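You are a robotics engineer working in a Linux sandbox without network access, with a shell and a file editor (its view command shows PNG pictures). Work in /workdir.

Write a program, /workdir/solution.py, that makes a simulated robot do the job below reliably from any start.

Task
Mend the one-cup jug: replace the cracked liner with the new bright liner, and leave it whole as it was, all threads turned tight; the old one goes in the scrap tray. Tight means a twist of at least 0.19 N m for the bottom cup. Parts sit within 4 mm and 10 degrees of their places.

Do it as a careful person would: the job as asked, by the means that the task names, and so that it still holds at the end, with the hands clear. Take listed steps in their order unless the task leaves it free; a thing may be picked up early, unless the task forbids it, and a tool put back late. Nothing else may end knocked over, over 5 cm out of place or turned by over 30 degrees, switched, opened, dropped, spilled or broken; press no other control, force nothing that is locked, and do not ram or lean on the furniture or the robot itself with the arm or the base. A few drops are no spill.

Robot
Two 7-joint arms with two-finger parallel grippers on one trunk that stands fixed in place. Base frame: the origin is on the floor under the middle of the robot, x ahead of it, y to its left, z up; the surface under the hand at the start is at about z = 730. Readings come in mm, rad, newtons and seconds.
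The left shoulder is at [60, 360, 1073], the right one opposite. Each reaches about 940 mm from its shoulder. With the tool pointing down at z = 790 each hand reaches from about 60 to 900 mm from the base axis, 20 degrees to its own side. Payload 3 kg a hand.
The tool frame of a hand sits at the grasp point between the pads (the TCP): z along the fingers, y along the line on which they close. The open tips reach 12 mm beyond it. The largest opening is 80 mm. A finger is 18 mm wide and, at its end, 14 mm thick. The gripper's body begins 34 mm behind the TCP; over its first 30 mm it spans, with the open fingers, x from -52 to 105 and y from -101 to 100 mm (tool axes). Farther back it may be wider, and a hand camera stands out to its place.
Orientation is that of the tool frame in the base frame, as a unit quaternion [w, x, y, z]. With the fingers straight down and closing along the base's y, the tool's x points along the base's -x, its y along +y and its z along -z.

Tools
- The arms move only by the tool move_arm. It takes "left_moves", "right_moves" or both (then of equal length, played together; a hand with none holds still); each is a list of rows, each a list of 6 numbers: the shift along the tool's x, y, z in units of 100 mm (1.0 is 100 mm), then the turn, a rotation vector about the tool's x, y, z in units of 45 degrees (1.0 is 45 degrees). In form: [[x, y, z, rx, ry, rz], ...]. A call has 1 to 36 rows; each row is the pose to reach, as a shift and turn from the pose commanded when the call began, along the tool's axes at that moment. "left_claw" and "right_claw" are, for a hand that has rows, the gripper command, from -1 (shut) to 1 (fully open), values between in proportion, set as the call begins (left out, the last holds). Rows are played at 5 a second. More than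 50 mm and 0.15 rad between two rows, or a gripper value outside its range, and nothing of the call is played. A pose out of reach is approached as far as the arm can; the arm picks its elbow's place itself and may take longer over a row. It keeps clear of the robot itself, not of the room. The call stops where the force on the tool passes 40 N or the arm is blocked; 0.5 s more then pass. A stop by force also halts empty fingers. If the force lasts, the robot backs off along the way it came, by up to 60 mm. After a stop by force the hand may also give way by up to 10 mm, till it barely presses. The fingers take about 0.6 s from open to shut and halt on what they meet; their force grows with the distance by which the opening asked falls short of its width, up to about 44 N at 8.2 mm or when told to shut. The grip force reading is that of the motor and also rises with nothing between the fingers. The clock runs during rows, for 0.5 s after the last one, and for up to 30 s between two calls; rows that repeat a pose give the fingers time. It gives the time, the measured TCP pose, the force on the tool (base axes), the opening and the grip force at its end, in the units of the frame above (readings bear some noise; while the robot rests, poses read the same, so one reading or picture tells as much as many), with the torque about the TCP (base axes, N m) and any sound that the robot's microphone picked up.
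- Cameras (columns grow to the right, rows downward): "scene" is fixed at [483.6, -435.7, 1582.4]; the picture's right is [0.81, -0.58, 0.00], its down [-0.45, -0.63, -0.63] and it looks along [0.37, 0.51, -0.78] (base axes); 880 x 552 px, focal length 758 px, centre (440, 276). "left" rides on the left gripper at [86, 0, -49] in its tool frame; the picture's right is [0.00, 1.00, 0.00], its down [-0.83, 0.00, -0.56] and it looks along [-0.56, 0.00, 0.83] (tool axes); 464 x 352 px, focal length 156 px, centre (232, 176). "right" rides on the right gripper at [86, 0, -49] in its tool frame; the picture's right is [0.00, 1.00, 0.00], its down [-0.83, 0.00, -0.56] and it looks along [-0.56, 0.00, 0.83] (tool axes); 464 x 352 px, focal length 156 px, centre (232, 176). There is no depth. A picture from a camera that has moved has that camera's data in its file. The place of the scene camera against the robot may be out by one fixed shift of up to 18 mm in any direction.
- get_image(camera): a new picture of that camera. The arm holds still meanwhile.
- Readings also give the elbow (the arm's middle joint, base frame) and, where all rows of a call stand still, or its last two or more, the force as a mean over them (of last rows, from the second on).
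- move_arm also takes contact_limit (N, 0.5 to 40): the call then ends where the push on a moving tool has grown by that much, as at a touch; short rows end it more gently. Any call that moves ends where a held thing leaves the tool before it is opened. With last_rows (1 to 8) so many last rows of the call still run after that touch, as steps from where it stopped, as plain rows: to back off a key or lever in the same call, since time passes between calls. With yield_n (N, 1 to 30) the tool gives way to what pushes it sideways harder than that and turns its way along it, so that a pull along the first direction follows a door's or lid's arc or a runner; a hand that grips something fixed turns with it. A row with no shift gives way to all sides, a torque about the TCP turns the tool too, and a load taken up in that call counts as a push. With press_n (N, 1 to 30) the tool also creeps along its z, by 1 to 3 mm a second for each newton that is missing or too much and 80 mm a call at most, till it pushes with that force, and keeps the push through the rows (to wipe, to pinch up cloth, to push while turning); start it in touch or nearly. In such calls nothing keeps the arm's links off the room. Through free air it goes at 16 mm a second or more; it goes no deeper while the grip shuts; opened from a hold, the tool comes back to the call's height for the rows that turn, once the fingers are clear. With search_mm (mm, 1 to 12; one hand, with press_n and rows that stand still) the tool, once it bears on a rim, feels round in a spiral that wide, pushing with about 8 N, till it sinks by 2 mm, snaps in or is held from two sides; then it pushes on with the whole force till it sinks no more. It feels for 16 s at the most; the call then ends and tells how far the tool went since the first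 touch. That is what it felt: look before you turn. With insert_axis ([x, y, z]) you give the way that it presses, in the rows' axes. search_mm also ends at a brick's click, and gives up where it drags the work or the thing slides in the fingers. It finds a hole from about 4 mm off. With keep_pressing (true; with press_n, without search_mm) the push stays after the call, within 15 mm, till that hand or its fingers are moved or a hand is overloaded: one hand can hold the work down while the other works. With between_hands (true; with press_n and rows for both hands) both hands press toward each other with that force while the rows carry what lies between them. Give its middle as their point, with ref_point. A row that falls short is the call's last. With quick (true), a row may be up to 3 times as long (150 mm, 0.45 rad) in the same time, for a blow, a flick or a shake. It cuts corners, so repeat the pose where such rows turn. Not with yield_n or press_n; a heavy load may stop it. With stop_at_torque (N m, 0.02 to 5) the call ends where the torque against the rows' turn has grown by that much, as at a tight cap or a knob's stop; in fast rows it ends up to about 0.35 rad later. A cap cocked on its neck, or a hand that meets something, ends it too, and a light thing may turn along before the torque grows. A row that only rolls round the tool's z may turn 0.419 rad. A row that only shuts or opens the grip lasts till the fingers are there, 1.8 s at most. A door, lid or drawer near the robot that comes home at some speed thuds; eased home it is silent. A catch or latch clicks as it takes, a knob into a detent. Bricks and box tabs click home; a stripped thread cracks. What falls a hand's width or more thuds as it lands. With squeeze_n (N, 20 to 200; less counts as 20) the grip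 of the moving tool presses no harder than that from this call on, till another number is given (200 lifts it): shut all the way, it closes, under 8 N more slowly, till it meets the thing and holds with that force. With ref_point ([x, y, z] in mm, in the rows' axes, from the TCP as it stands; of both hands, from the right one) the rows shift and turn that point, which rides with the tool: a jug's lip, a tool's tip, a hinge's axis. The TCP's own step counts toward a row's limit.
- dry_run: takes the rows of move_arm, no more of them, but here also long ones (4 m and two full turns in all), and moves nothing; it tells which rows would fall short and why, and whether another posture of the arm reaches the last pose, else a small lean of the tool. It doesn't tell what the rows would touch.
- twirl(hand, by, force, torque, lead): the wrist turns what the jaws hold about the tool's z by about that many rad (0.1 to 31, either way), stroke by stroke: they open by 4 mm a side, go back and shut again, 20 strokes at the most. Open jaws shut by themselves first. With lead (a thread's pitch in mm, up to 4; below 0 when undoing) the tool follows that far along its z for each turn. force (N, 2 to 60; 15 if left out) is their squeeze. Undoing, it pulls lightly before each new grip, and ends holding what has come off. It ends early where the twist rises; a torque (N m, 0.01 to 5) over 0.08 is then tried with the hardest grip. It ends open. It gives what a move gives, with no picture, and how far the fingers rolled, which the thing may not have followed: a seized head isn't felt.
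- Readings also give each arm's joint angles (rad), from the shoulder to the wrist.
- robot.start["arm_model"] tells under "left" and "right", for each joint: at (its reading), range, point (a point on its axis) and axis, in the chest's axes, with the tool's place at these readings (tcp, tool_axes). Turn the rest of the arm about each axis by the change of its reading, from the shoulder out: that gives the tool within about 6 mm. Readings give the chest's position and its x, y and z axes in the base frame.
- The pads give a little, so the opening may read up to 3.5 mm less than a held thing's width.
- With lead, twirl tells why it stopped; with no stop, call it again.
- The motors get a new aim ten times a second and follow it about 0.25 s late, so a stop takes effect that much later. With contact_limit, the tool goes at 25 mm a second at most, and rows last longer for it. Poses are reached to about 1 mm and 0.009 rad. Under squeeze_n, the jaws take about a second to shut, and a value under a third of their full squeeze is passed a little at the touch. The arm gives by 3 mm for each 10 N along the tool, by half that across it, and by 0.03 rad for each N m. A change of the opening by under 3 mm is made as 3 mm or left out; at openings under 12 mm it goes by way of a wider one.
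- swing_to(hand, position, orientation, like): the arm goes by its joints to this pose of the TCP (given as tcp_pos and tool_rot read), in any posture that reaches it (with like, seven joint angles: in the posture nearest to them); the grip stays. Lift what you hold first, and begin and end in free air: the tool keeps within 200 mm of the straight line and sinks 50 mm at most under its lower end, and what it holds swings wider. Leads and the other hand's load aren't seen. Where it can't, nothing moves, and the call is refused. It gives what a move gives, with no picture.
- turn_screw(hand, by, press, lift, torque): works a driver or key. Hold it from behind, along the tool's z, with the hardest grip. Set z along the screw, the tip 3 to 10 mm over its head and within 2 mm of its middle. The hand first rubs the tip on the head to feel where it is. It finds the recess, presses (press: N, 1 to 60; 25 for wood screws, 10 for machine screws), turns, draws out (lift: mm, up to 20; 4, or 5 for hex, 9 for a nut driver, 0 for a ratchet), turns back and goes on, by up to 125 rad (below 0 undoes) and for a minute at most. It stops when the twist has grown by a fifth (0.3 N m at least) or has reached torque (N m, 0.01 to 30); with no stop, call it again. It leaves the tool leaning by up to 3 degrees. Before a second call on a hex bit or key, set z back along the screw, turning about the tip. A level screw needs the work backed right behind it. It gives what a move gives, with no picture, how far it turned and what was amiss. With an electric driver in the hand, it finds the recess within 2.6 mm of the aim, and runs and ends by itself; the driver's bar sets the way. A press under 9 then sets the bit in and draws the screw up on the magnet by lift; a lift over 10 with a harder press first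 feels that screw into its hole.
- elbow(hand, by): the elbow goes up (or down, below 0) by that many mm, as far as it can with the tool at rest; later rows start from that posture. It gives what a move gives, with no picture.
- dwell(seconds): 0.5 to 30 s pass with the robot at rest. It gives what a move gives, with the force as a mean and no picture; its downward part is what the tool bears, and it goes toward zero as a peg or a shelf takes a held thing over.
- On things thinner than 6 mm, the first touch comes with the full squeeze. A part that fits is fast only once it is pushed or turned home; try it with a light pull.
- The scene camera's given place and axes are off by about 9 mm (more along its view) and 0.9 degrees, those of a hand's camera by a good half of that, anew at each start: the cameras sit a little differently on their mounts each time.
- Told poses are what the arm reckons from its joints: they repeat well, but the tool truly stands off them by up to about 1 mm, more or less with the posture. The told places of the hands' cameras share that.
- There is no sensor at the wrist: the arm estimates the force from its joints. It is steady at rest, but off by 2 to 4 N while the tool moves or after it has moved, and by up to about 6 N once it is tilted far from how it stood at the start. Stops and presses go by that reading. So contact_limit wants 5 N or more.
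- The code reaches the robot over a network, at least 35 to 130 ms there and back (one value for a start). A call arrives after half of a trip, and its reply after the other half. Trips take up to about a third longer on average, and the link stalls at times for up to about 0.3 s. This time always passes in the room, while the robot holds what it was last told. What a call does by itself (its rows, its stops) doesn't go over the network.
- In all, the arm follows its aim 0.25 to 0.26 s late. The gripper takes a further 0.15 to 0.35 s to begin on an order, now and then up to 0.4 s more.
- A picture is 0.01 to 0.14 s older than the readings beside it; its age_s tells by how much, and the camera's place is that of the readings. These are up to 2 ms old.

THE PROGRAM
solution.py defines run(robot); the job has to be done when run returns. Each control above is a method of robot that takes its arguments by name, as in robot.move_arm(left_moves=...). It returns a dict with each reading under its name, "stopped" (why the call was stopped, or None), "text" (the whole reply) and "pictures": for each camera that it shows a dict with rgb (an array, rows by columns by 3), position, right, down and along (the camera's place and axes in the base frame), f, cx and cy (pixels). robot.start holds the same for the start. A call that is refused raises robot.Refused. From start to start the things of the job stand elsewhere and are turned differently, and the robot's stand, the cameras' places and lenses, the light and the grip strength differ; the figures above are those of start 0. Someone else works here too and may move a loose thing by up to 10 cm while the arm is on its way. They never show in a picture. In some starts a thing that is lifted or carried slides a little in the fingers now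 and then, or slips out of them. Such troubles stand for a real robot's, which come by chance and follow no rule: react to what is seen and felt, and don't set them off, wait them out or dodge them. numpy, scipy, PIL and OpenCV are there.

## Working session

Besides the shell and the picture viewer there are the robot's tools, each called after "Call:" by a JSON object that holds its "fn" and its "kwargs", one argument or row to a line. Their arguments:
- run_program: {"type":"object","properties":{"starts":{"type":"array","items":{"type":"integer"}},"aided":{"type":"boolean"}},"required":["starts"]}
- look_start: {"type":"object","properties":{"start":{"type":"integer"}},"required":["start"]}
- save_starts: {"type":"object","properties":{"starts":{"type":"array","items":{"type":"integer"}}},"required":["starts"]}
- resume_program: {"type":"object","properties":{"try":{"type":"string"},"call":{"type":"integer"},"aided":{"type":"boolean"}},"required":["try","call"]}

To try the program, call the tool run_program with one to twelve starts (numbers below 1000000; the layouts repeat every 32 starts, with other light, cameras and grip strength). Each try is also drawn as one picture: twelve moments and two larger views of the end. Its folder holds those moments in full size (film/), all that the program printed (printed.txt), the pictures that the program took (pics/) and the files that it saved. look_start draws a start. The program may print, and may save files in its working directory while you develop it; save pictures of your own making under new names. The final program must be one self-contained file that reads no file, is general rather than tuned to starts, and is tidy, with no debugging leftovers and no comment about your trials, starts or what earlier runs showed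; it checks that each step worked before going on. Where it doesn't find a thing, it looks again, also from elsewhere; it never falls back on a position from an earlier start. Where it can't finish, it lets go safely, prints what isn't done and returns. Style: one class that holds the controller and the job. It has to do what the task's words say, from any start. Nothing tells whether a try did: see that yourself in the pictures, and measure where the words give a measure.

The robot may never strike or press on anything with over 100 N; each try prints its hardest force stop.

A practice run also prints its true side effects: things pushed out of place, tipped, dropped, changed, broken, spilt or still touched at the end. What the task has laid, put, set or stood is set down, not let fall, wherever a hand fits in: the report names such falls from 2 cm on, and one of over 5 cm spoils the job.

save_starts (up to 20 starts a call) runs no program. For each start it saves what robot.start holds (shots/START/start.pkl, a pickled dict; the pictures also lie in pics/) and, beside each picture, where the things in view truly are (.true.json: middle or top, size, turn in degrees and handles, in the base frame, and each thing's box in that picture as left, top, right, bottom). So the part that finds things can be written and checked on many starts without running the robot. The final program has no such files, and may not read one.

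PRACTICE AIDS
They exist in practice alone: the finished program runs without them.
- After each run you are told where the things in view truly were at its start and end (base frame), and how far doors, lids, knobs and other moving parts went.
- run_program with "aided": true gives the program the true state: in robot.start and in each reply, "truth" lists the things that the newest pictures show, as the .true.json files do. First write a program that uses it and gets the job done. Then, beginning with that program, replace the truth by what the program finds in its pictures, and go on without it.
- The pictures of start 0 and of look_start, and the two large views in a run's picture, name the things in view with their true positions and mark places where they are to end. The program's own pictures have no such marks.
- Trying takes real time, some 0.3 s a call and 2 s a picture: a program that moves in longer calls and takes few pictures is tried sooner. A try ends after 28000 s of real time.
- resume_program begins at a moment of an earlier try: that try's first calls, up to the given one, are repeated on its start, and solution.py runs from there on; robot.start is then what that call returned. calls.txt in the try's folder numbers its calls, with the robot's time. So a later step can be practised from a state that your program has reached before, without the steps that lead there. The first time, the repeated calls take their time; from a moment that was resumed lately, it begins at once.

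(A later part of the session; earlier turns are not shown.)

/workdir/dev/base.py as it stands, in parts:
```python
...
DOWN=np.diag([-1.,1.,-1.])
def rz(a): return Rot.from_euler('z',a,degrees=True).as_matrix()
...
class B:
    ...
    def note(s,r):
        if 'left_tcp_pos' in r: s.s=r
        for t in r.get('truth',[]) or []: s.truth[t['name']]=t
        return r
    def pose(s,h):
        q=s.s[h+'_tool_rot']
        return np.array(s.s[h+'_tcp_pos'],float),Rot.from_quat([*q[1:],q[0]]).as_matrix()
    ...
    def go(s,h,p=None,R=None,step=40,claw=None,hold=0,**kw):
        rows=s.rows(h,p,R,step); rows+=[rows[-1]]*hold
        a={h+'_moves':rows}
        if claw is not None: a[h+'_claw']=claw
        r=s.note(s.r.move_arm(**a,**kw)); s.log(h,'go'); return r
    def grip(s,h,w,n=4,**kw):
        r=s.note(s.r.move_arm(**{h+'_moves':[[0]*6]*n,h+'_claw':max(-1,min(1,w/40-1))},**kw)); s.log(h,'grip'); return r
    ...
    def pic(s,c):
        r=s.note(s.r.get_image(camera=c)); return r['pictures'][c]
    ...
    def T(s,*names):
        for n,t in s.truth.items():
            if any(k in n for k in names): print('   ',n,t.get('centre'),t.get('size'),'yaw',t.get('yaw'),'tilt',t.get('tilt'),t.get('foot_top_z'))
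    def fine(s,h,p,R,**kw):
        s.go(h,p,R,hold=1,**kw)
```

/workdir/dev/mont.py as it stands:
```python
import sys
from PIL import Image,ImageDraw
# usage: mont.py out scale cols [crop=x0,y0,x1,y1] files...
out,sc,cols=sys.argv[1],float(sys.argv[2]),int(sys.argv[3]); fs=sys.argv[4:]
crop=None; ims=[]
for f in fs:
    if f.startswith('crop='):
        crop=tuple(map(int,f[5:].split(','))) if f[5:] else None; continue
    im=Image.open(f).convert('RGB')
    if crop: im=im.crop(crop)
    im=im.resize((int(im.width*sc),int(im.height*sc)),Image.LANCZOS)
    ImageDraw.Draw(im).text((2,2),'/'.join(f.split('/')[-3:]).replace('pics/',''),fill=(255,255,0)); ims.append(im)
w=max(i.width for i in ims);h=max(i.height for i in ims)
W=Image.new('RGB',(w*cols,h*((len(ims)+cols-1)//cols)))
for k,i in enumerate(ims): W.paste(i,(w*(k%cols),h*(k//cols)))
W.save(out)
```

```bash
cd /workdir; grep -v "^    {" runs/010_start1/printed.txt | cut -c1-190; ls runs/010_start1/pics/*.png | xargs -n1 basename | tr '\n' ' '; tail -1 runs/010_start1/calls.txt;  python3 dev/mont.py /tmp/b.png 2.2 3 crop=100,40,364,300 $(ls runs/010_start1/pics/*_right.png | tail -5) $(ls runs/010_start1/pics/*_left.png | tail -2)
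```

```text
r right t 5.4 [450.0, -50.6, 879.7] [0.54, -0.457, 0.456, 0.54] F [0.2, -0.5, 1.7] T [-0.05, 0.07, -0.05] w 80.0 g 0.1 stop None []
[450.7 -84.5 786.3] [0.   0.72 0.69]
cup left t 11.2 [708.2, 29.7, 917.4] [0.001, -0.001, 1.0, -0.001] F [-0.1, 0.3, 0.6] T [0.0, 0.03, 0.02] w 51.0 g 24.8 stop None []
twirl left t 77.7 [707.3, 31.5, 924.6] [0.002, -0.641, 0.767, -0.001] F [-0.7, 0.5, -0.2] T [-0.08, 0.04, -0.15] w 65.1 g 0.0 stop None ['fingers rolled: -13.963', 'strokes: 6']
twirl left t 95.3 [706.7, 30.3, 931.3] [0.005, -0.641, 0.767, -0.002] F [-0.6, -0.8, -1.1] T [0.0, 0.01, -0.01] w 51.0 g 26.5 stop it has come off its thread and is still held ['fingers roll
show left t 102.2 [450.3, 39.4, 946.8] [0.0, -0.001, 1.0, 0.001] F [-0.7, 0.2, 0.3] T [-0.05, -0.04, -0.06] w 51.0 g 25.9 stop None []
put left t 110.0 [430.2, 379.6, 798.7] [0.0, 0.0, 1.0, -0.001] F [-0.8, 0.0, 0.4] T [0.08, -0.1, -0.12] w 51.0 g 25.9 stop stopped in row 8 (left hand): the force on the tool changed by as m
took pressure pad left t 122.5 [709.8, 30.4, 898.2] [-0.002, 0.0, 1.0, 0.0] F [-0.7, -0.7, -0.3] T [0.03, 0.01, -0.06] w 35.8 g 23.6 stop None []
    pressure pad [707.0, 30.0, 892.0] [38.0, 38.0, 16.0] yaw -61.0 tilt 0 [884.0, 900.0]
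lifted left t 124.9 [710.5, 29.3, 957.4] [-0.002, 0.0, 1.0, 0.001] F [-1.3, 0.9, -0.8] T [-0.1, -0.04, -0.09] w 35.8 g 24.4 stop None []
    pressure pad [707.0, 29.0, 951.0] [38.0, 38.0, 16.0] yaw -61.0 tilt 0 [943.0, 959.0]
show left t 128.9 [450.8, 38.8, 891.1] [-0.001, 0.0, 1.0, 0.002] F [-1.0, 0.5, -1.2] T [-0.08, -0.03, -0.1] w 35.8 g 23.9 stop None []
put left t 136.7 [540.7, 379.3, 749.0] [-0.003, 0.004, 1.0, -0.001] F [-0.5, -0.1, -0.4] T [0.01, -0.02, -0.14] w 35.8 g 23.7 stop stopped in row 6 (left hand): the force on the tool changed
took tip cap left t 148.6 [709.0, 30.1, 897.1] [0.0, -0.001, 1.0, -0.002] F [-0.1, 0.1, -0.3] T [0.04, 0.03, -0.01] w 13.0 g 23.4 stop None []
    tip cap [707.0, 30.0, 890.0] [14.0, 14.0, 12.0] yaw -62.0 tilt 0 [884.0, 896.0]
lifted left t 151.0 [708.5, 29.5, 956.8] [0.0, 0.004, 1.0, 0.002] F [-0.7, 0.5, -0.6] T [-0.05, -0.15, -0.09] w 13.0 g 23.6 stop None []
    tip cap [706.0, 29.0, 950.0] [14.0, 14.0, 12.0] yaw -62.0 tilt 0 [944.0, 956.0]
show left t 155.2 [451.0, 39.3, 877.0] [0.001, -0.001, 1.0, 0.0] F [-0.8, -0.2, 0.3] T [0.13, -0.02, -0.04] w 13.0 g 23.4 stop None []
put left t 163.2 [499.8, 249.7, 742.7] [-0.003, 0.001, 1.0, 0.0] F [-2.5, -1.2, -1.1] T [0.02, -0.14, 0.0] w 13.0 g 24.3 stop stopped in row 9 (left hand): the force on the tool changed by a
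took centring ring left t 174.6 [707.1, 29.3, 876.3] [-0.001, 0.001, 1.0, 0.003] F [-1.6, -0.2, 0.0] T [0.12, -0.04, -0.01] w 56.8 g 25.0 stop None []
    centring ring [707.0, 29.0, 868.0] [58.0, 58.0, 11.0] yaw -61.0 tilt 0 [862.0, 873.0]
lifted left t 176.4 [706.9, 30.3, 925.7] [0.002, 0.001, 1.0, -0.003] F [0.1, -0.2, -1.1] T [-0.05, -0.01, -0.16] w 33.8 g 0.0 stop stopped in row 7 (left hand): the held thing left the tool;
    centring ring [707.0, 34.0, 880.0] [58.0, 58.0, 11.0] yaw -60.0 tilt 15 [864.0, 895.0]
show left t 180.4 [450.4, 39.4, 887.2] [0.0, 0.0, 1.0, 0.001] F [-1.3, -0.6, -0.6] T [0.12, -0.03, -0.04] w 0.0 g 15.9 stop None []
put left t 188.4 [420.2, 249.5, 742.4] [0.0, -0.003, 1.0, 0.0] F [-1.1, 0.7, -0.2] T [-0.13, 0.01, -0.06] w 0.0 g 16.3 stop stopped in row 9 (left hand): the force on the tool changed by as 
took cracked liner left t 200.2 [707.0, 29.3, 874.8] [0.001, 0.003, 1.0, -0.003] F [-0.6, 0.1, -1.2] T [-0.1, 0.02, -0.29] w 57.0 g 24.8 stop None []
    cracked liner [707.0, 30.0, 823.0] [47.0, 47.0, 138.0] yaw -62.0 tilt 0 [754.0, 892.0]
lifted left t 202.2 [707.4, 29.1, 935.9] [0.002, 0.003, 1.0, -0.001] F [-2.3, 0.8, 0.0] T [-0.17, -0.22, -0.1] w 33.3 g 0.1 stop stopped in row 8 (left hand): the held thing left the tool; t
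    cracked liner [707.0, 30.0, 823.0] [47.0, 47.0, 138.0] yaw -62.0 tilt 0 [754.0, 892.0]
put left t 210.4 [600.5, 99.7, 845.4] [0.0, -0.002, 1.0, -0.001] F [-2.1, 1.1, 0.6] T [-0.05, -0.18, -0.01] w 0.0 g 20.6 stop None []
000_left.png 000_right.png 000_scene.png 004_right.png 017_right.png 018_left.png 026_left.png 029_left.png 033_left.png 036_left.png 038_left.png 042_right.png 043_left.png 050_left.png 054_left.png 057_left.png 061_left.png 063_left.png 066_right.png 067_left.png 074_left.png 079_left.png 082_left.png 085_left.png 088_right.png 089_left.png 096_left.png 101_left.png 104_left.png 106_left.png 108_right.png 109_scene.png 114_left.png 117_left.png 121_left.png 104 219.2 s move_arm
```

View /tmp/b.png

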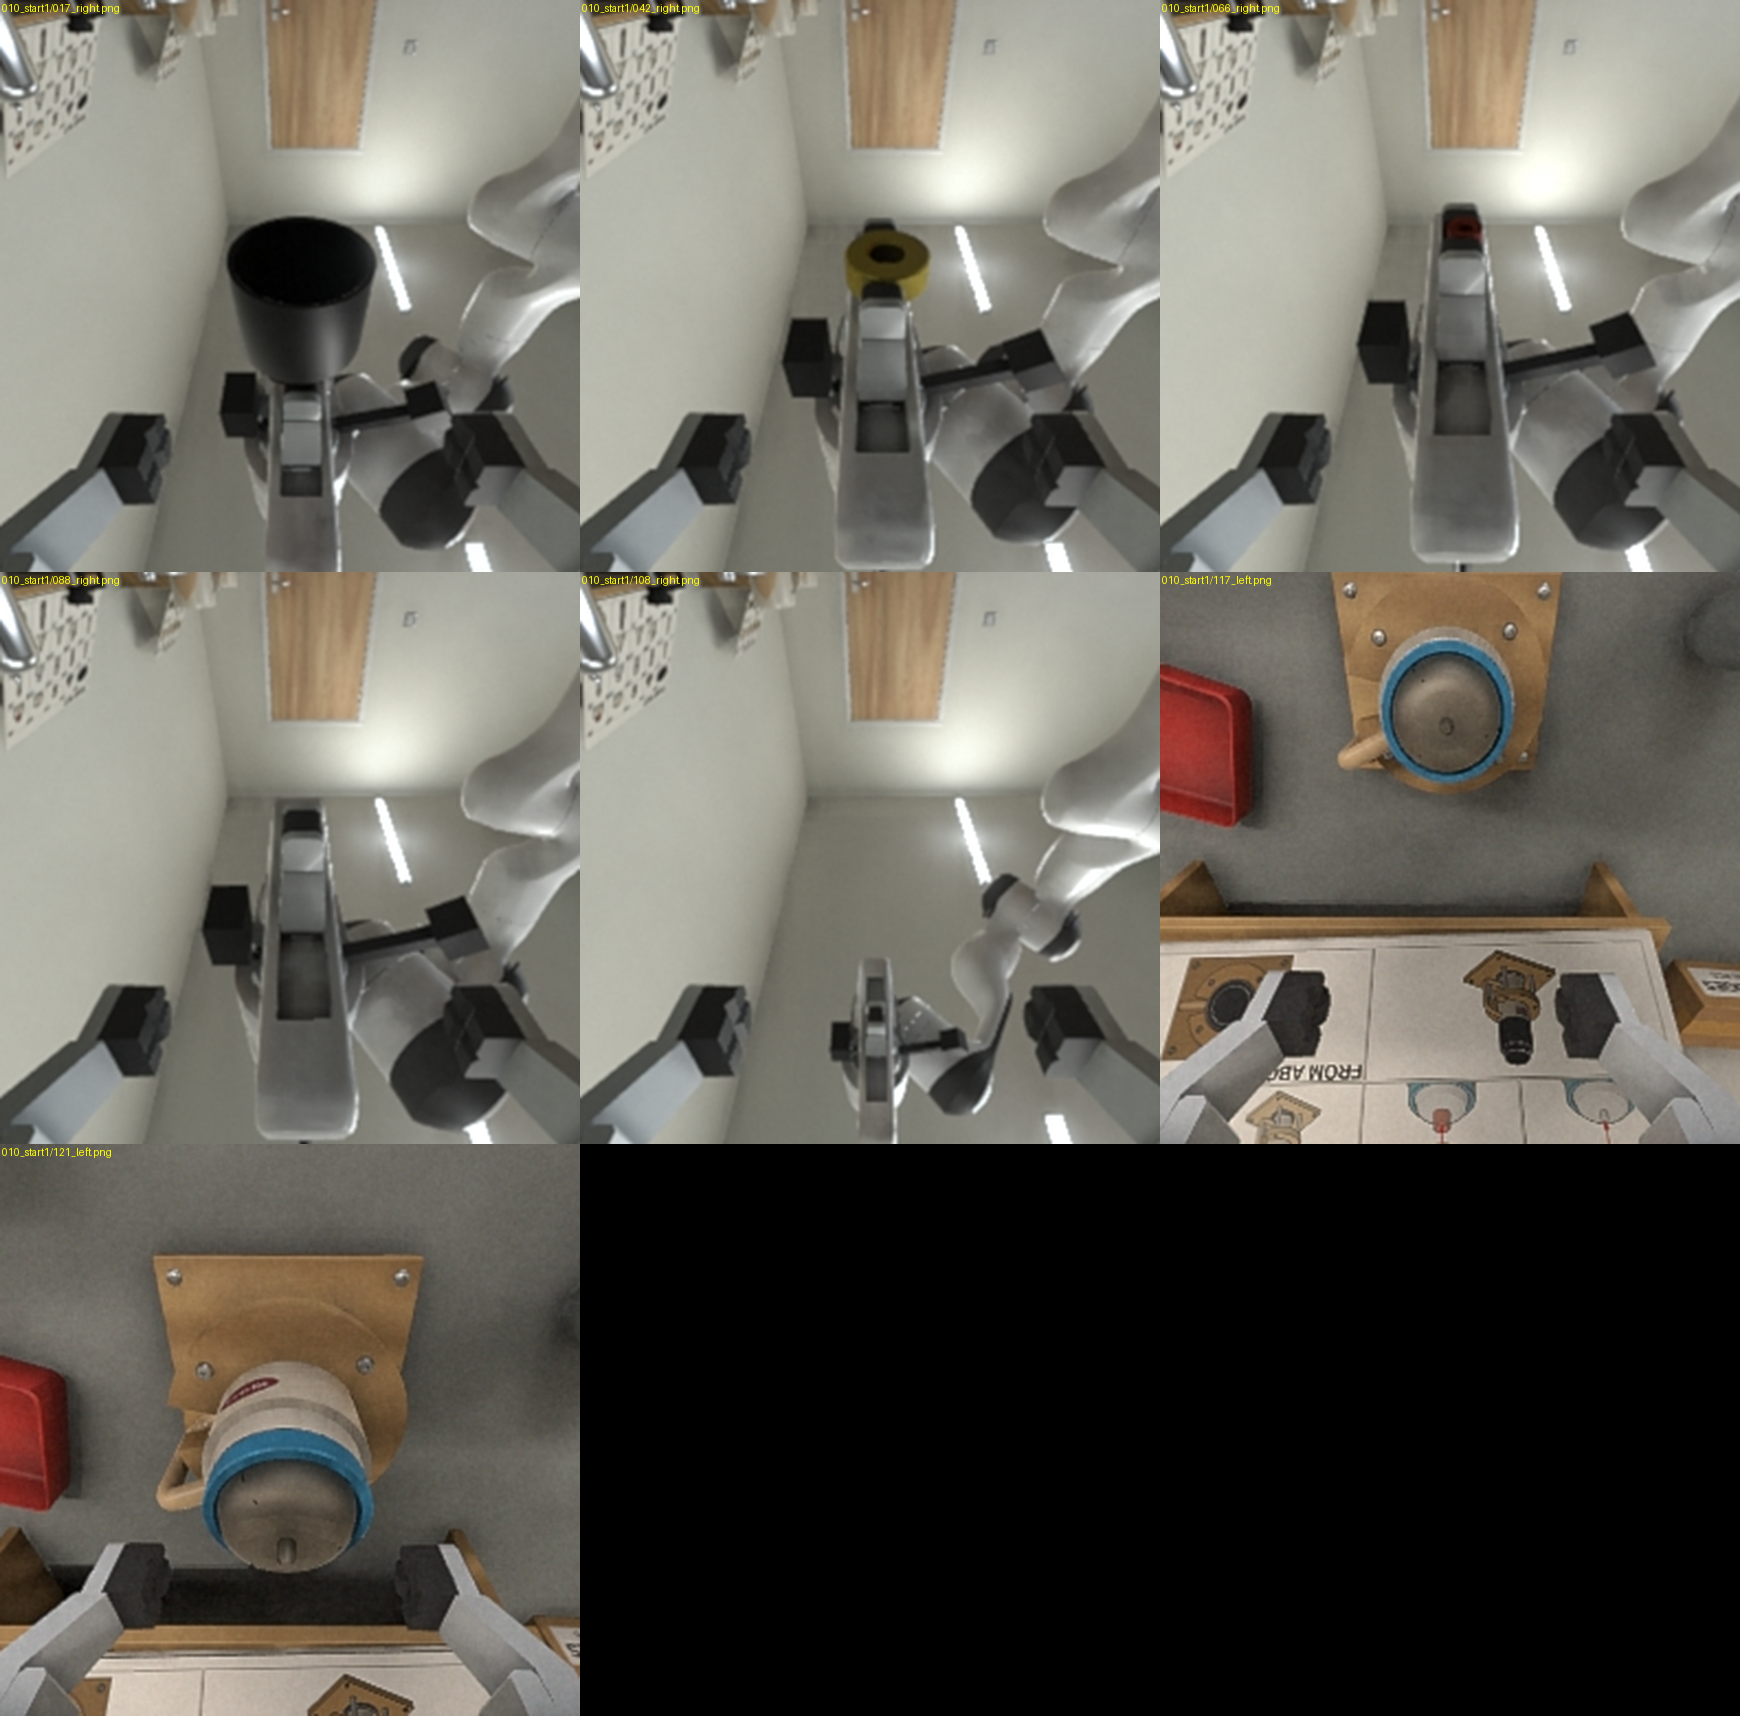

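```bash
cd /workdir; awk '$2>163 && $2<177' runs/010_start1/calls.txt; cat > dev/e8.py <<'E'
def run(robot):
    b=B(robot); h='left'
    log=b.log; b.log=lambda *a:None
    def trial(tag,z,w,sq,R=DOWN):
        b.pic(h); t=b.truth['centring ring']; print('==',tag,t['centre'],t['tilt'])
        if t['tilt']>3 or t['centre'][2]<860: return
        c=np.array(t['centre'][:2])
        b.go(h,[*c,915],R,claw=0.9); b.fine(h,[*c,z],R,step=5,contact_limit=8); b.grip(h,w,n=5,squeeze_n=sq); log(h,'took')
        for dz in (6,12,17,17,17,22,27,27,27,32,40,55):
            t0=b.s['t']; r=b.go(h,[*c,z+dz],R,step=3,hold=3); b.pic(h); t=b.truth['centring ring']
            print(dz,round(r['t']-t0,1),r['left_width'],r['left_grip_force'],r['left_ft_force'],t['centre'],round(r['left_tcp_pos'][2]-t['centre'][2],1),t['tilt'])
            if r['stopped']: print(r['stopped']); break
        else:
            b.go(h,[*c,z-2],R,step=3,contact_limit=6); log(h,'back')
        b.grip(h,78,n=5); b.go(h,[*c,930],R)
    trial('light',875,56.3,200)
    trial('yaw',875,0,20,rz(40)@DOWN)
E
cat dev/base.py dev/e8.py > solution.py
```

```text
59 163.2 s move_arm
60 165.0 s move_arm
61 165.1 s get_image
62 167.0 s move_arm
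63 169.3 s move_arm
64 170.6 s move_arm
65 170.9 s get_image
66 173.0 s move_arm
67 174.6 s move_arm
68 174.6 s get_image
69 176.4 s move_arm
70 176.5 s get_image
```

Call:
{"fn": "resume_program", "kwargs": {
  "try": "runs/010_start1",
  "call": 64,
  "aided": true
}}

```text
start 1: the program ran to its end; ended at 218 s after 48 calls; force stops 0; side effects: none; picture: runs/011_start1/film.png
truly, at the start (base frame, mm): one-cup jug middle [708.0, 10.0, 802.0], turned -90.0 degrees; bright liner middle [672.0, 218.0, 799.0], turned -151.0 degrees; bottom cup middle [708.0, 30.0, 885.0], turned -90.0 degrees; scrap top [738.0, -228.0, 734.0], turned -108.0 degrees; scrap tray middle [738.0, -228.0, 747.0], turned -108.0 degrees
truly, at the end (base frame, mm): one-cup jug middle [716.0, 12.0, 802.0], turned -62.0 degrees; bright liner middle [672.0, 218.0, 799.0], turned -151.0 degrees; centring ring middle [707.0, 30.0, 868.0], turned -63.0 degrees; tip cap middle [497.0, 250.0, 736.0], turned -62.0 degrees; pressure pad middle [537.0, 379.0, 738.0], turned -62.0 degrees; bottom cup middle [431.0, 382.0, 764.0], turned 89.0 degrees; cracked liner middle [707.0, 30.0, 823.0], turned -62.0 degrees; scrap top [738.0, -228.0, 734.0], turned -108.0 degrees; leaflet middle [966.0, -21.0, 973.0], turned -88.0 degrees; scrap tray middle [738.0, -228.0, 747.0], turned -108.0 degrees
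== light [707.0, 30.0, 868.0] 0
took left t 176.3 [706.7, 29.9, 874.2] [0.0, -0.001, 1.0, 0.0] F [-0.8, 0.1, 0.1] T [0.07, -0.04, 0.03] w 57.3 g 6.5 stop None []
6 1.8 57.3 5.9 [-0.8, 0.4, -0.6] [707.0, 30.0, 875.0] 6.3 0
12 1.6 57.3 6.1 [0.1, -0.3, -1.0] [708.0, 29.0, 880.0] 6.9 0
17 1.7 57.3 6.3 [-1.2, -0.4, -1.0] [707.0, 29.0, 885.0] 6.6 0
17 1.4 57.3 6.4 [-0.2, -0.7, -1.6] [706.0, 30.0, 885.0] 6.8 0
17 1.4 57.3 6.5 [-0.1, -0.7, -1.7] [706.0, 30.0, 885.0] 6.8 0
22 1.6 57.3 6.4 [-0.7, 0.9, -1.2] [707.0, 29.0, 891.0] 7.0 0
27 1.0 56.2 1.1 [0.1, 1.0, -1.1] [707.0, 29.0, 892.0] 9.7 0
stopped in row 3 (left hand): the held thing left the tool; the commanded pose is now the measured one
== yaw [707.0, 31.0, 868.0] 0
took left t 197.0 [707.4, 30.6, 875.5] [0.0, -0.34, 0.94, -0.001] F [-1.4, 0.5, 0.5] T [-0.09, -0.15, -0.09] w 56.5 g 20.5 stop None []
6 1.5 56.5 20.6 [-1.9, 0.9, -0.3] [707.0, 31.0, 873.0] 7.4 1
12 1.9 56.5 20.3 [-0.1, -0.2, -1.0] [707.0, 31.0, 880.0] 7.3 0
17 1.6 56.5 20.2 [-0.8, -0.6, -1.6] [707.0, 30.0, 884.0] 7.9 0
17 1.4 56.5 20.5 [-0.2, 0.3, -1.4] [706.0, 31.0, 885.0] 7.5 0
17 1.4 56.5 20.6 [-1.1, 1.5, -1.0] [707.0, 31.0, 884.0] 7.6 0
22 1.7 56.5 19.8 [-0.4, 1.0, 0.8] [706.0, 30.0, 889.0] 8.0 1
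27 2.2 56.3 21.5 [-0.8, 0.2, 0.0] [706.0, 31.0, 892.0] 10.2 0
27 1.4 56.5 22.3 [-0.5, 0.7, 0.7] [707.0, 31.0, 892.0] 10.2 0
27 1.5 56.5 22.7 [-0.6, 0.7, 0.7] [707.0, 31.0, 892.0] 10.2 0
32 2.1 56.2 21.9 [-1.6, -0.5, -0.2] [706.0, 31.0, 891.0] 15.3 0
40 1.1 42.4 0.1 [-1.1, 0.0, -0.1] [707.0, 30.0, 868.0] 44.9 0
stopped in row 3 (left hand): the held thing left the tool; the commanded pose is now the measured one
```

```bash
cd /workdir; cat > dev/e9.py <<'E'
def run(robot):
    b=B(robot); h='left'
    log=b.log; b.log=lambda *a:None
    def trial(name,z,wo,w,sq,R=DOWN,top=930,steps=(10,20,24,28,32,40,60,100)):
        b.pic(h); t=b.truth[name]; print('==',name,z,t['centre'],t['tilt'])
        if t['tilt']>3: return
        c=np.array(t['centre'][:2])
        b.go(h,[*c,max(top,b.pose(h)[0][2])],R,claw=wo/40-1); b.go(h,[*c,z+25],R); b.fine(h,[*c,z],R,step=5,contact_limit=8); b.grip(h,w,n=5,squeeze_n=sq); log(h,'took')
        for dz in steps:
            t0=b.s['t']; r=b.go(h,[*c,z+dz],R,step=4,hold=1); b.pic(h); t=b.truth[name]
            print(dz,round(r['t']-t0,1),r['left_width'],r['left_grip_force'],t['centre'],round(r['left_tcp_pos'][2]-t['centre'][2],1),t['tilt'])
            if r['stopped']: print(r['stopped']); break
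        else:
            b.go(h,[*c,z+8],R,step=10);b.go(h,[*c,z-2],R,step=3,contact_limit=6)
        b.grip(h,wo,n=5); b.go(h,[*c,top],R)
    b.go(h,[700,200,1000],DOWN)
    for k in range(3): trial('centring ring',743,78,0,25,R=rz(90)@DOWN,top=1000)
    b.go(h,[700,100,1000],DOWN)
    for k in range(3): trial('cracked liner',875,70,0,25)
E
cat dev/base.py dev/e9.py > solution.py
```

```text
(no output)
```

Call:
{"fn": "resume_program", "kwargs": {
  "try": "runs/008_start0",
  "call": 120,
  "aided": true
}}

```text
start 0: the program ran to its end; ended at 287 s after 32 calls; force stops 6, the hardest at 42 N; side effects: rw cracked was dropped, not set down; picture: runs/012_start0/film.png
truly, at the start (base frame, mm): one-cup jug middle [758.0, 59.0, 802.0], turned -90.0 degrees; bright liner middle [651.0, 187.0, 799.0], turned -21.0 degrees; bottom cup middle [758.0, 80.0, 885.0], turned -90.0 degrees; scrap top [793.0, -166.0, 734.0], turned -73.0 degrees
truly, at the end (base frame, mm): one-cup jug middle [767.0, 60.0, 802.0], turned -64.0 degrees; bright liner middle [578.0, 121.0, 754.0], turned -55.0 degrees; centring ring middle [751.0, 214.0, 735.0], turned 43.0 degrees; tip cap middle [536.0, 138.0, 737.0], turned -98.0 degrees; pressure pad middle [550.0, 23.0, 738.0], turned -16.0 degrees; bottom cup middle [560.0, 330.0, 764.0], turned 94.0 degrees; cracked liner middle [677.0, 293.0, 754.0], turned 174.0 degrees; scrap top [793.0, -166.0, 734.0], turned -73.0 degrees; scrap tray middle [793.0, -166.0, 747.0], turned -73.0 degrees; leaflet middle [1013.0, 44.0, 973.0], turned -89.0 degrees
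== centring ring 743 [750.0, 213.0, 735.0] 0
took left t 246.0 [749.7, 212.6, 823.3] [-0.003, -0.704, 0.71, 0.004] F [0.4, 0.4, 2.3] T [-0.27, 0.2, 0.0] w 0.0 g 34.1 stop None ['stops so far: 1, the hardest at 40 N']
10 2.5 9.9 0.0 [751.0, 214.0, 735.0] 81.4 0
stopped in row 10 (left hand): the force on the tool passed its limit at 42 N (the readings are from after the stop); the commanded pose is now the measured one
== centring ring 743 [751.0, 214.0, 735.0] 0
took left t 261.1 [750.8, 213.5, 822.8] [0.003, 0.708, -0.707, -0.003] F [0.7, 0.9, 3.7] T [-0.06, 0.48, 0.04] w 0.0 g 34.0 stop None ['stops so far: 3, the hardest at 42 N']
10 2.3 8.1 3.6 [751.0, 214.0, 735.0] 80.3 0
stopped in row 9 (left hand): the force on the tool passed its limit at 42 N (the readings are from after the stop); the commanded pose is now the measured one
== centring ring 743 [751.0, 214.0, 735.0] 0
took left t 276.3 [751.4, 215.6, 822.1] [0.001, 0.708, -0.706, -0.006] F [-0.7, 1.4, 1.6] T [-0.29, 0.2, 0.05] w 0.0 g 0.1 stop None ['stops so far: 5, the hardest at 42 N']
10 2.7 0.0 0.0 [751.0, 214.0, 735.0] 51.0 0
stopped in row 11 (left hand): the force on the tool passed its limit at 40 N (the readings are from after the stop); the commanded pose is now the measured one
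== cracked liner 875 [677.0, 293.0, 754.0] 90
== cracked liner 875 [677.0, 293.0, 754.0] 90
== cracked liner 875 [677.0, 293.0, 754.0] 90
```

```bash
cd /workdir; cut -c1-160 runs/012_start0/printed.txt
```

```text
== centring ring 743 [750.0, 213.0, 735.0] 0
took left t 246.0 [749.7, 212.6, 823.3] [-0.003, -0.704, 0.71, 0.004] F [0.4, 0.4, 2.3] T [-0.27, 0.2, 0.0] w 0.0 g 34.1 stop None ['stops so far: 1, the hardes
10 2.5 9.9 0.0 [751.0, 214.0, 735.0] 81.4 0
stopped in row 10 (left hand): the force on the tool passed its limit at 42 N (the readings are from after the stop); the commanded pose is now the measured one
== centring ring 743 [751.0, 214.0, 735.0] 0
took left t 261.1 [750.8, 213.5, 822.8] [0.003, 0.708, -0.707, -0.003] F [0.7, 0.9, 3.7] T [-0.06, 0.48, 0.04] w 0.0 g 34.0 stop None ['stops so far: 3, the har
10 2.3 8.1 3.6 [751.0, 214.0, 735.0] 80.3 0
stopped in row 9 (left hand): the force on the tool passed its limit at 42 N (the readings are from after the stop); the commanded pose is now the measured one
== centring ring 743 [751.0, 214.0, 735.0] 0
took left t 276.3 [751.4, 215.6, 822.1] [0.001, 0.708, -0.706, -0.006] F [-0.7, 1.4, 1.6] T [-0.29, 0.2, 0.05] w 0.0 g 0.1 stop None ['stops so far: 5, the hard
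10 2.7 0.0 0.0 [751.0, 214.0, 735.0] 51.0 0
stopped in row 11 (left hand): the force on the tool passed its limit at 40 N (the readings are from after the stop); the commanded pose is now the measured one
== cracked liner 875 [677.0, 293.0, 754.0] 90
== cracked liner 875 [677.0, 293.0, 754.0] 90
== cracked liner 875 [677.0, 293.0, 754.0] 90
```

```bash
cd /workdir; cat > dev/e10.py <<'E'
def run(robot):
    b=B(robot); h='left'
    log=b.log; b.log=lambda *a:None
    J=np.array(b.truth['bottom cup']['centre'][:2])
    b.go('right',[450,-330,1100],DOWN)
    def put(xy,z,w):
        b.go(h,[*b.pose(h)[0][:2],1020],DOWN);b.go(h,[*xy,1020],DOWN); b.go(h,[*xy,z+12],DOWN); b.go(h,[*xy,z-6],DOWN,step=2,contact_limit=6); b.grip(h,w); b.go(h,[*xy,1000],DOWN)
    def take(z,w,name,path):
        b.go(h,[*J,1000],DOWN); b.pic(h); t=b.truth[name]
        if t['tilt']>3 or t['centre'][2]<800: print('bad',t); raise SystemExit
        c=np.array(t['centre'][:2])
        b.fine(h,[*c,z+30],DOWN,claw=w/40-1); b.fine(h,[*c,z],DOWN,step=5,contact_limit=8); b.grip(h,0,n=1,squeeze_n=25)
        out=[]
        for dx,dz in path:
            t0=b.s['t']; r=b.go(h,[c[0]+dx,c[1],z+dz],DOWN,step=8,hold=1); b.pic(h); t=b.truth[name]
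            out.append((dx,dz,round(r['t']-t0,1),r['left_width'],t['centre'][2]))
            if r['stopped']: break
        print(name,'LOST' if r['stopped'] else 'ok',out)
        if r['stopped']: b.grip(h,w,n=5)
        return not r['stopped']
    b.go(h,[*J,1000],DOWN); b.fine(h,[*J,917.5],DOWN); b.grip(h,0,n=1,squeeze_n=30)
    for k in range(3):
        r=b.note(robot.twirl(hand=h,by=-25,force=30,lead=-3))
        if r['stopped']: break
    p,R=b.pose(h); r=b.go(h,p+[0,0,75],R,step=8); print(r['stopped'])
    put([400,420],797,70)
    try:
        if take(898,56,'pressure pad',[(0,15),(0,30),(0,60)]): put([400,250],744,56)
        if take(897,30,'tip cap',[(0,15),(0,30),(0,60)]): put([400,180],743,30)
        for path in ([(0,22),(-15,22),(-15,30),(-15,40),(-15,60)],[(0,15),(0,30),(0,60)],[(0,15),(0,30),(0,60)],[(0,15),(0,30),(0,60)]):
            if take(875,76,'centring ring',path): put([400,100],743,76); break
        else: return
        for k in range(3):
            if take(875,70,'cracked liner',[(0,15),(0,30),(0,60),(0,140)]): break
    except SystemExit: pass
E
cat dev/base.py dev/e10.py > solution.py
```

```text
(no output)
```

Call:
{"fn": "run_program", "kwargs": {
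  "starts": [1,3,5,8,10],
  "aided": true
}}

```text
start 1: the program ran to its end; ended at 168 s after 59 calls; force stops 0; side effects: none; picture: runs/013_start1/film.png
truly, at the start (base frame, mm): one-cup jug middle [708.0, 10.0, 802.0], turned -90.0 degrees; bright liner middle [672.0, 218.0, 799.0], turned -151.0 degrees; bottom cup middle [708.0, 30.0, 885.0], turned -90.0 degrees; scrap top [738.0, -228.0, 734.0], turned -108.0 degrees; scrap tray middle [738.0, -228.0, 747.0], turned -108.0 degrees
truly, at the end (base frame, mm): one-cup jug middle [716.0, 13.0, 802.0], turned -63.0 degrees; bright liner middle [672.0, 218.0, 799.0], turned -151.0 degrees; centring ring middle [694.0, 31.0, 875.0], turned -70.0 degrees; tip cap middle [400.0, 180.0, 736.0], turned -62.0 degrees; cracked liner middle [707.0, 31.0, 823.0], turned -63.0 degrees; scrap top [738.0, -228.0, 734.0], turned -108.0 degrees; leaflet middle [966.0, -21.0, 973.0], turned -88.0 degrees; scrap tray middle [738.0, -228.0, 747.0], turned -108.0 degrees
None
pressure pad ok [(0, 15, 1.2, 35.8, 906.0), (0, 30, 1.2, 35.8, 922.0), (0, 60, 1.6, 35.8, 952.0)]
tip cap ok [(0, 15, 1.1, 13.1, 905.0), (0, 30, 1.3, 13.1, 920.0), (0, 60, 1.7, 13.1, 950.0)]
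centring ring LOST [(0, 22, 1.4, 56.8, 889.0), (-15, 22, 1.0, 51.0, 884.0)]
bad {'name': 'centring ring', 'centre': [694.0, 31.0, 875.0], 'size': [58.0, 58.0, 11.0], 'yaw': -70.0, 'tilt': 40, 'foot_top_z': [845.0, 904.0]}

start 3: the program ran to its end; ended at 196 s after 81 calls; force stops 0; side effects: rw cracked is still touched; picture: runs/013_start3/film.png
truly, at the start (base frame, mm): one-cup jug middle [758.0, 60.0, 802.0], turned -90.0 degrees; bright liner middle [582.0, 145.0, 799.0], turned 23.0 degrees; bottom cup middle [758.0, 80.0, 885.0], turned -90.0 degrees; scrap top [826.0, -202.0, 734.0], turned -71.0 degrees; scrap tray middle [826.0, -202.0, 747.0], turned -71.0 degrees; pump bellows middle [708.0, 525.0, 744.0], turned -90.0 degrees
truly, at the end (base frame, mm): one-cup jug middle [766.0, 63.0, 802.0], turned -62.0 degrees; bright liner middle [582.0, 145.0, 799.0], turned 23.0 degrees; centring ring middle [402.0, 101.0, 735.0], turned -61.0 degrees; tip cap middle [398.0, 180.0, 736.0], turned -62.0 degrees; pressure pad middle [400.0, 250.0, 738.0], turned -62.0 degrees; bottom cup middle [402.0, 418.0, 764.0], turned 90.0 degrees; cracked liner middle [757.0, 81.0, 963.0], turned -61.0 degrees; scrap top [826.0, -202.0, 734.0], turned -71.0 degrees; leaflet middle [1019.0, 17.0, 973.0], turned -92.0 degrees; scrap tray middle [826.0, -202.0, 747.0], turned -71.0 degrees
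None
pressure pad ok [(0, 15, 1.2, 35.6, 907.0), (0, 30, 1.2, 35.6, 922.0), (0, 60, 1.6, 35.6, 952.0)]
tip cap ok [(0, 15, 1.2, 13.1, 905.0), (0, 30, 1.2, 13.1, 920.0), (0, 60, 1.6, 13.1, 951.0)]
centring ring ok [(0, 22, 1.3, 56.9, 889.0), (-15, 22, 1.9, 27.4, 886.0), (-15, 30, 1.3, 26.6, 894.0), (-15, 40, 1.2, 26.6, 903.0), (-15, 60, 1.4, 26.6, 923.0)]
cracked liner ok [(0, 15, 1.2, 46.1, 837.0), (0, 30, 1.2, 46.1, 853.0), (0, 60, 1.6, 46.1, 883.0), (0, 140, 2.8, 46.1, 963.0)]

start 5: the program ran to its end; ended at 172 s after 59 calls; force stops 0; side effects: none; picture: runs/013_start5/film.png
truly, at the start (base frame, mm): one-cup jug middle [708.0, 10.0, 802.0], turned -90.0 degrees; bright liner middle [728.0, 177.0, 799.0], turned -113.0 degrees; bottom cup middle [708.0, 30.0, 885.0], turned -90.0 degrees; scrap top [793.0, -203.0, 734.0], turned -84.0 degrees; scrap tray middle [793.0, -203.0, 747.0], turned -84.0 degrees
truly, at the end (base frame, mm): one-cup jug middle [717.0, 13.0, 802.0], turned -63.0 degrees; bright liner middle [728.0, 177.0, 799.0], turned -113.0 degrees; centring ring middle [693.0, 33.0, 874.0], turned -72.0 degrees; tip cap middle [400.0, 180.0, 736.0], turned -62.0 degrees; pressure pad middle [399.0, 250.0, 738.0], turned -62.0 degrees; cracked liner middle [707.0, 31.0, 823.0], turned -62.0 degrees; scrap top [793.0, -203.0, 734.0], turned -84.0 degrees; leaflet middle [972.0, -15.0, 973.0], turned -89.0 degrees; scrap tray middle [793.0, -203.0, 747.0], turned -84.0 degrees
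None
pressure pad ok [(0, 15, 1.1, 35.9, 907.0), (0, 30, 1.3, 35.9, 921.0), (0, 60, 1.6, 35.9, 952.0)]
tip cap ok [(0, 15, 1.2, 12.9, 905.0), (0, 30, 1.2, 12.9, 920.0), (0, 60, 1.7, 12.9, 951.0)]
centring ring LOST [(0, 22, 1.4, 56.9, 890.0), (-15, 22, 1.6, 55.0, 882.0)]
bad {'name': 'centring ring', 'centre': [693.0, 33.0, 874.0], 'size': [58.0, 58.0, 11.0], 'yaw': -72.0, 'tilt': 43, 'foot_top_z': [843.0, 905.0]}

start 8: the program ran to its end; ended at 176 s after 61 calls; force stops 0; side effects: none; picture: runs/013_start8/film.png
truly, at the start (base frame, mm): one-cup jug middle [708.0, 60.0, 802.0], turned -90.0 degrees; bright liner middle [722.0, 255.0, 799.0], turned -106.0 degrees; bottom cup middle [708.0, 80.0, 885.0], turned -90.0 degrees; scrap top [774.0, -150.0, 734.0], turned -76.0 degrees; scrap tray middle [774.0, -150.0, 747.0], turned -76.0 degrees
truly, at the end (base frame, mm): one-cup jug middle [717.0, 61.0, 802.0], turned -62.0 degrees; bright liner middle [722.0, 255.0, 799.0], turned -106.0 degrees; centring ring middle [688.0, 75.0, 876.0], turned -69.0 degrees; tip cap middle [400.0, 180.0, 736.0], turned -62.0 degrees; cracked liner middle [707.0, 80.0, 823.0], turned -61.0 degrees; scrap top [774.0, -150.0, 734.0], turned -76.0 degrees; leaflet middle [967.0, 30.0, 973.0], turned -90.0 degrees; scrap tray middle [774.0, -150.0, 747.0], turned -76.0 degrees
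None
pressure pad ok [(0, 15, 1.2, 35.9, 906.0), (0, 30, 1.3, 35.9, 921.0), (0, 60, 1.6, 35.9, 952.0)]
tip cap ok [(0, 15, 1.2, 13.0, 905.0), (0, 30, 1.3, 13.0, 919.0), (0, 60, 1.6, 13.0, 949.0)]
centring ring LOST [(0, 22, 1.4, 56.9, 889.0), (-15, 22, 1.9, 45.2, 887.0), (-15, 30, 1.0, 39.5, 892.0)]
bad {'name': 'centring ring', 'centre': [688.0, 75.0, 876.0], 'size': [58.0, 58.0, 11.0], 'yaw': -69.0, 'tilt': 52, 'foot_top_z': [846.0, 906.0]}

start 10: the program ran to its end; ended at 169 s after 61 calls; force stops 0; side effects: none; picture: runs/013_start10/film.png
truly, at the start (base frame, mm): one-cup jug middle [708.0, 110.0, 802.0], turned -90.0 degrees; bright liner middle [725.0, 274.0, 799.0], turned -92.0 degrees; bottom cup middle [708.0, 130.0, 885.0], turned -90.0 degrees; scrap top [664.0, -108.0, 734.0], turned -108.0 degrees; scrap tray middle [664.0, -108.0, 747.0], turned -108.0 degrees; pump bellows middle [658.0, 575.0, 744.0], turned -90.0 degrees
truly, at the end (base frame, mm): one-cup jug middle [717.0, 112.0, 802.0], turned -63.0 degrees; bright liner middle [725.0, 274.0, 799.0], turned -92.0 degrees; centring ring middle [691.0, 131.0, 875.0], turned -78.0 degrees; tip cap middle [399.0, 180.0, 736.0], turned -88.0 degrees; pressure pad middle [401.0, 250.0, 738.0], turned -62.0 degrees; bottom cup middle [401.0, 421.0, 764.0], turned 89.0 degrees; cracked liner middle [707.0, 130.0, 823.0], turned -62.0 degrees; scrap top [664.0, -108.0, 734.0], turned -108.0 degrees; leaflet middle [965.0, 82.0, 973.0], turned -91.0 degrees; scrap tray middle [664.0, -108.0, 747.0], turned -108.0 degrees
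None
pressure pad ok [(0, 15, 1.1, 35.6, 906.0), (0, 30, 1.2, 35.6, 922.0), (0, 60, 1.6, 35.6, 952.0)]
tip cap ok [(0, 15, 1.1, 13.0, 905.0), (0, 30, 1.2, 13.0, 919.0), (0, 60, 1.6, 13.0, 950.0)]
centring ring LOST [(0, 22, 1.3, 56.7, 890.0), (-15, 22, 1.9, 56.4, 884.0), (-15, 30, 0.9, 49.7, 875.0)]
bad {'name': 'centring ring', 'centre': [691.0, 131.0, 875.0], 'size': [58.0, 58.0, 11.0], 'yaw': -78.0, 'tilt': 47, 'foot_top_z': [845.0, 906.0]}
```

```bash
cd /workdir; python3 dev/mont.py /tmp/b.png 2.5 4 crop=150,130,320,290 $(ls runs/013_start3/pics/*_left.png | tail -11 | head -6) $(ls runs/013_start8/pics/*_left.png | tail -4|head -3) $(ls runs/013_start10/pics/*_left.png | tail -4|head -3)
```

```text
(no output)
```

View /tmp/b.png

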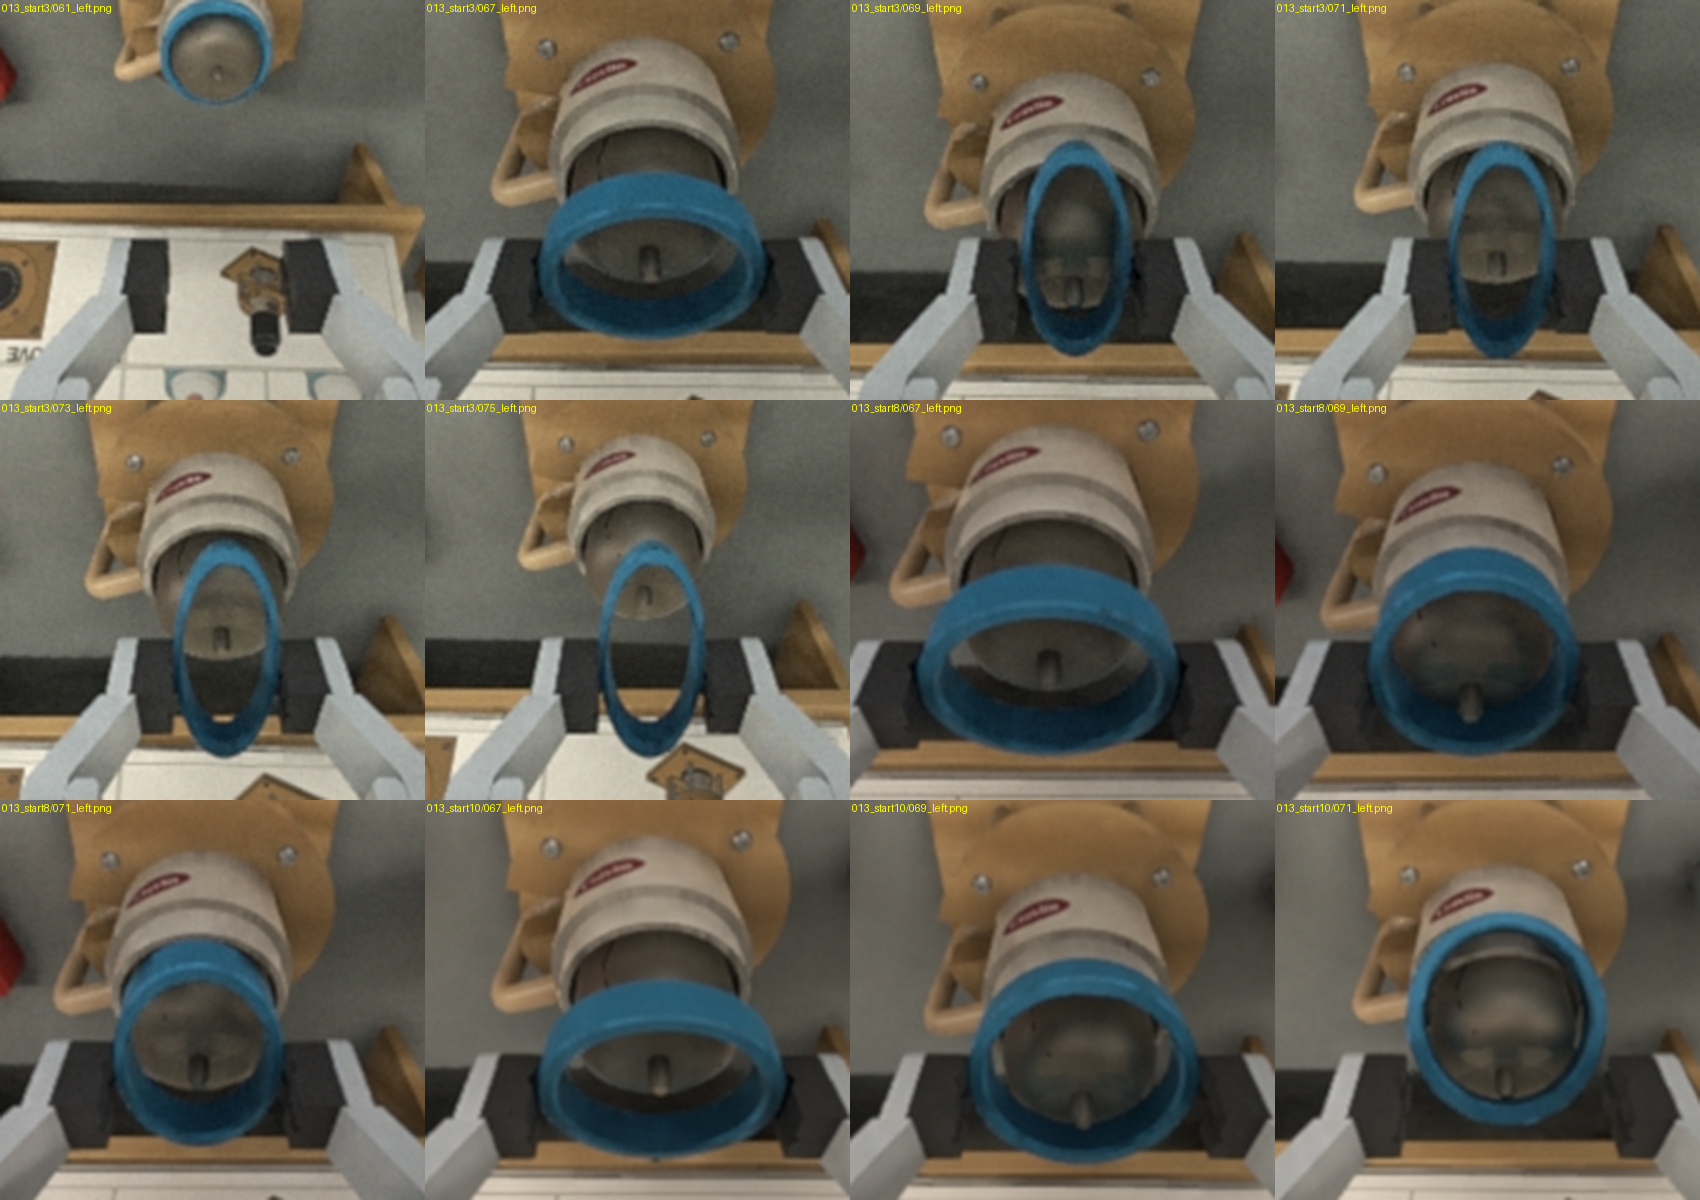

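```bash
cd /workdir; cat > dev/e8.py <<'E'
def run(robot):
    b=B(robot); h='left'
    log=b.log; b.log=lambda *a:None
    def trial(tag,z,w,step,R=DOWN):
        b.pic(h); t=b.truth['centring ring']; print('==',tag,w,step,t['centre'],t['tilt'])
        if t['tilt']>3 or t['centre'][2]<860: return
        c=np.array(t['centre'][:2])
        b.go(h,[*c,915],R,claw=0.9); b.fine(h,[*c,z],R,step=5,contact_limit=8); b.grip(h,w,n=5,squeeze_n=200); log(h,'took')
        for dz in (15,45,45,70,45,30,20,10,2):
            t0=b.s['t']; r=b.go(h,[*c,z+dz],R,step=step if dz==45 else 4,hold=1); b.pic(h); t=b.truth['centring ring']
            print(dz,round(r['t']-t0,1),r['left_width'],r['left_grip_force'],r['left_ft_force'][2],t['centre'],t['size'],round(r['left_tcp_pos'][2]-t['centre'][2],1),t['tilt'],(r['stopped'] or '')[:60])
            if r['left_tcp_pos'][2]-t['centre'][2]>20: break
        b.grip(h,78,n=5); b.go(h,[*c,930],R)
    trial('light',874.5,57.0,4)
    trial('light',874.5,56.3,4)
    trial('light',874.5,56.3,15)
    trial('light',874.5,55.5,8)
    trial('light',874.5,54,8)
    b.pic(h); b.T('centring')
E
cat dev/base.py dev/e8.py > solution.py
```

```text
(no output)
```

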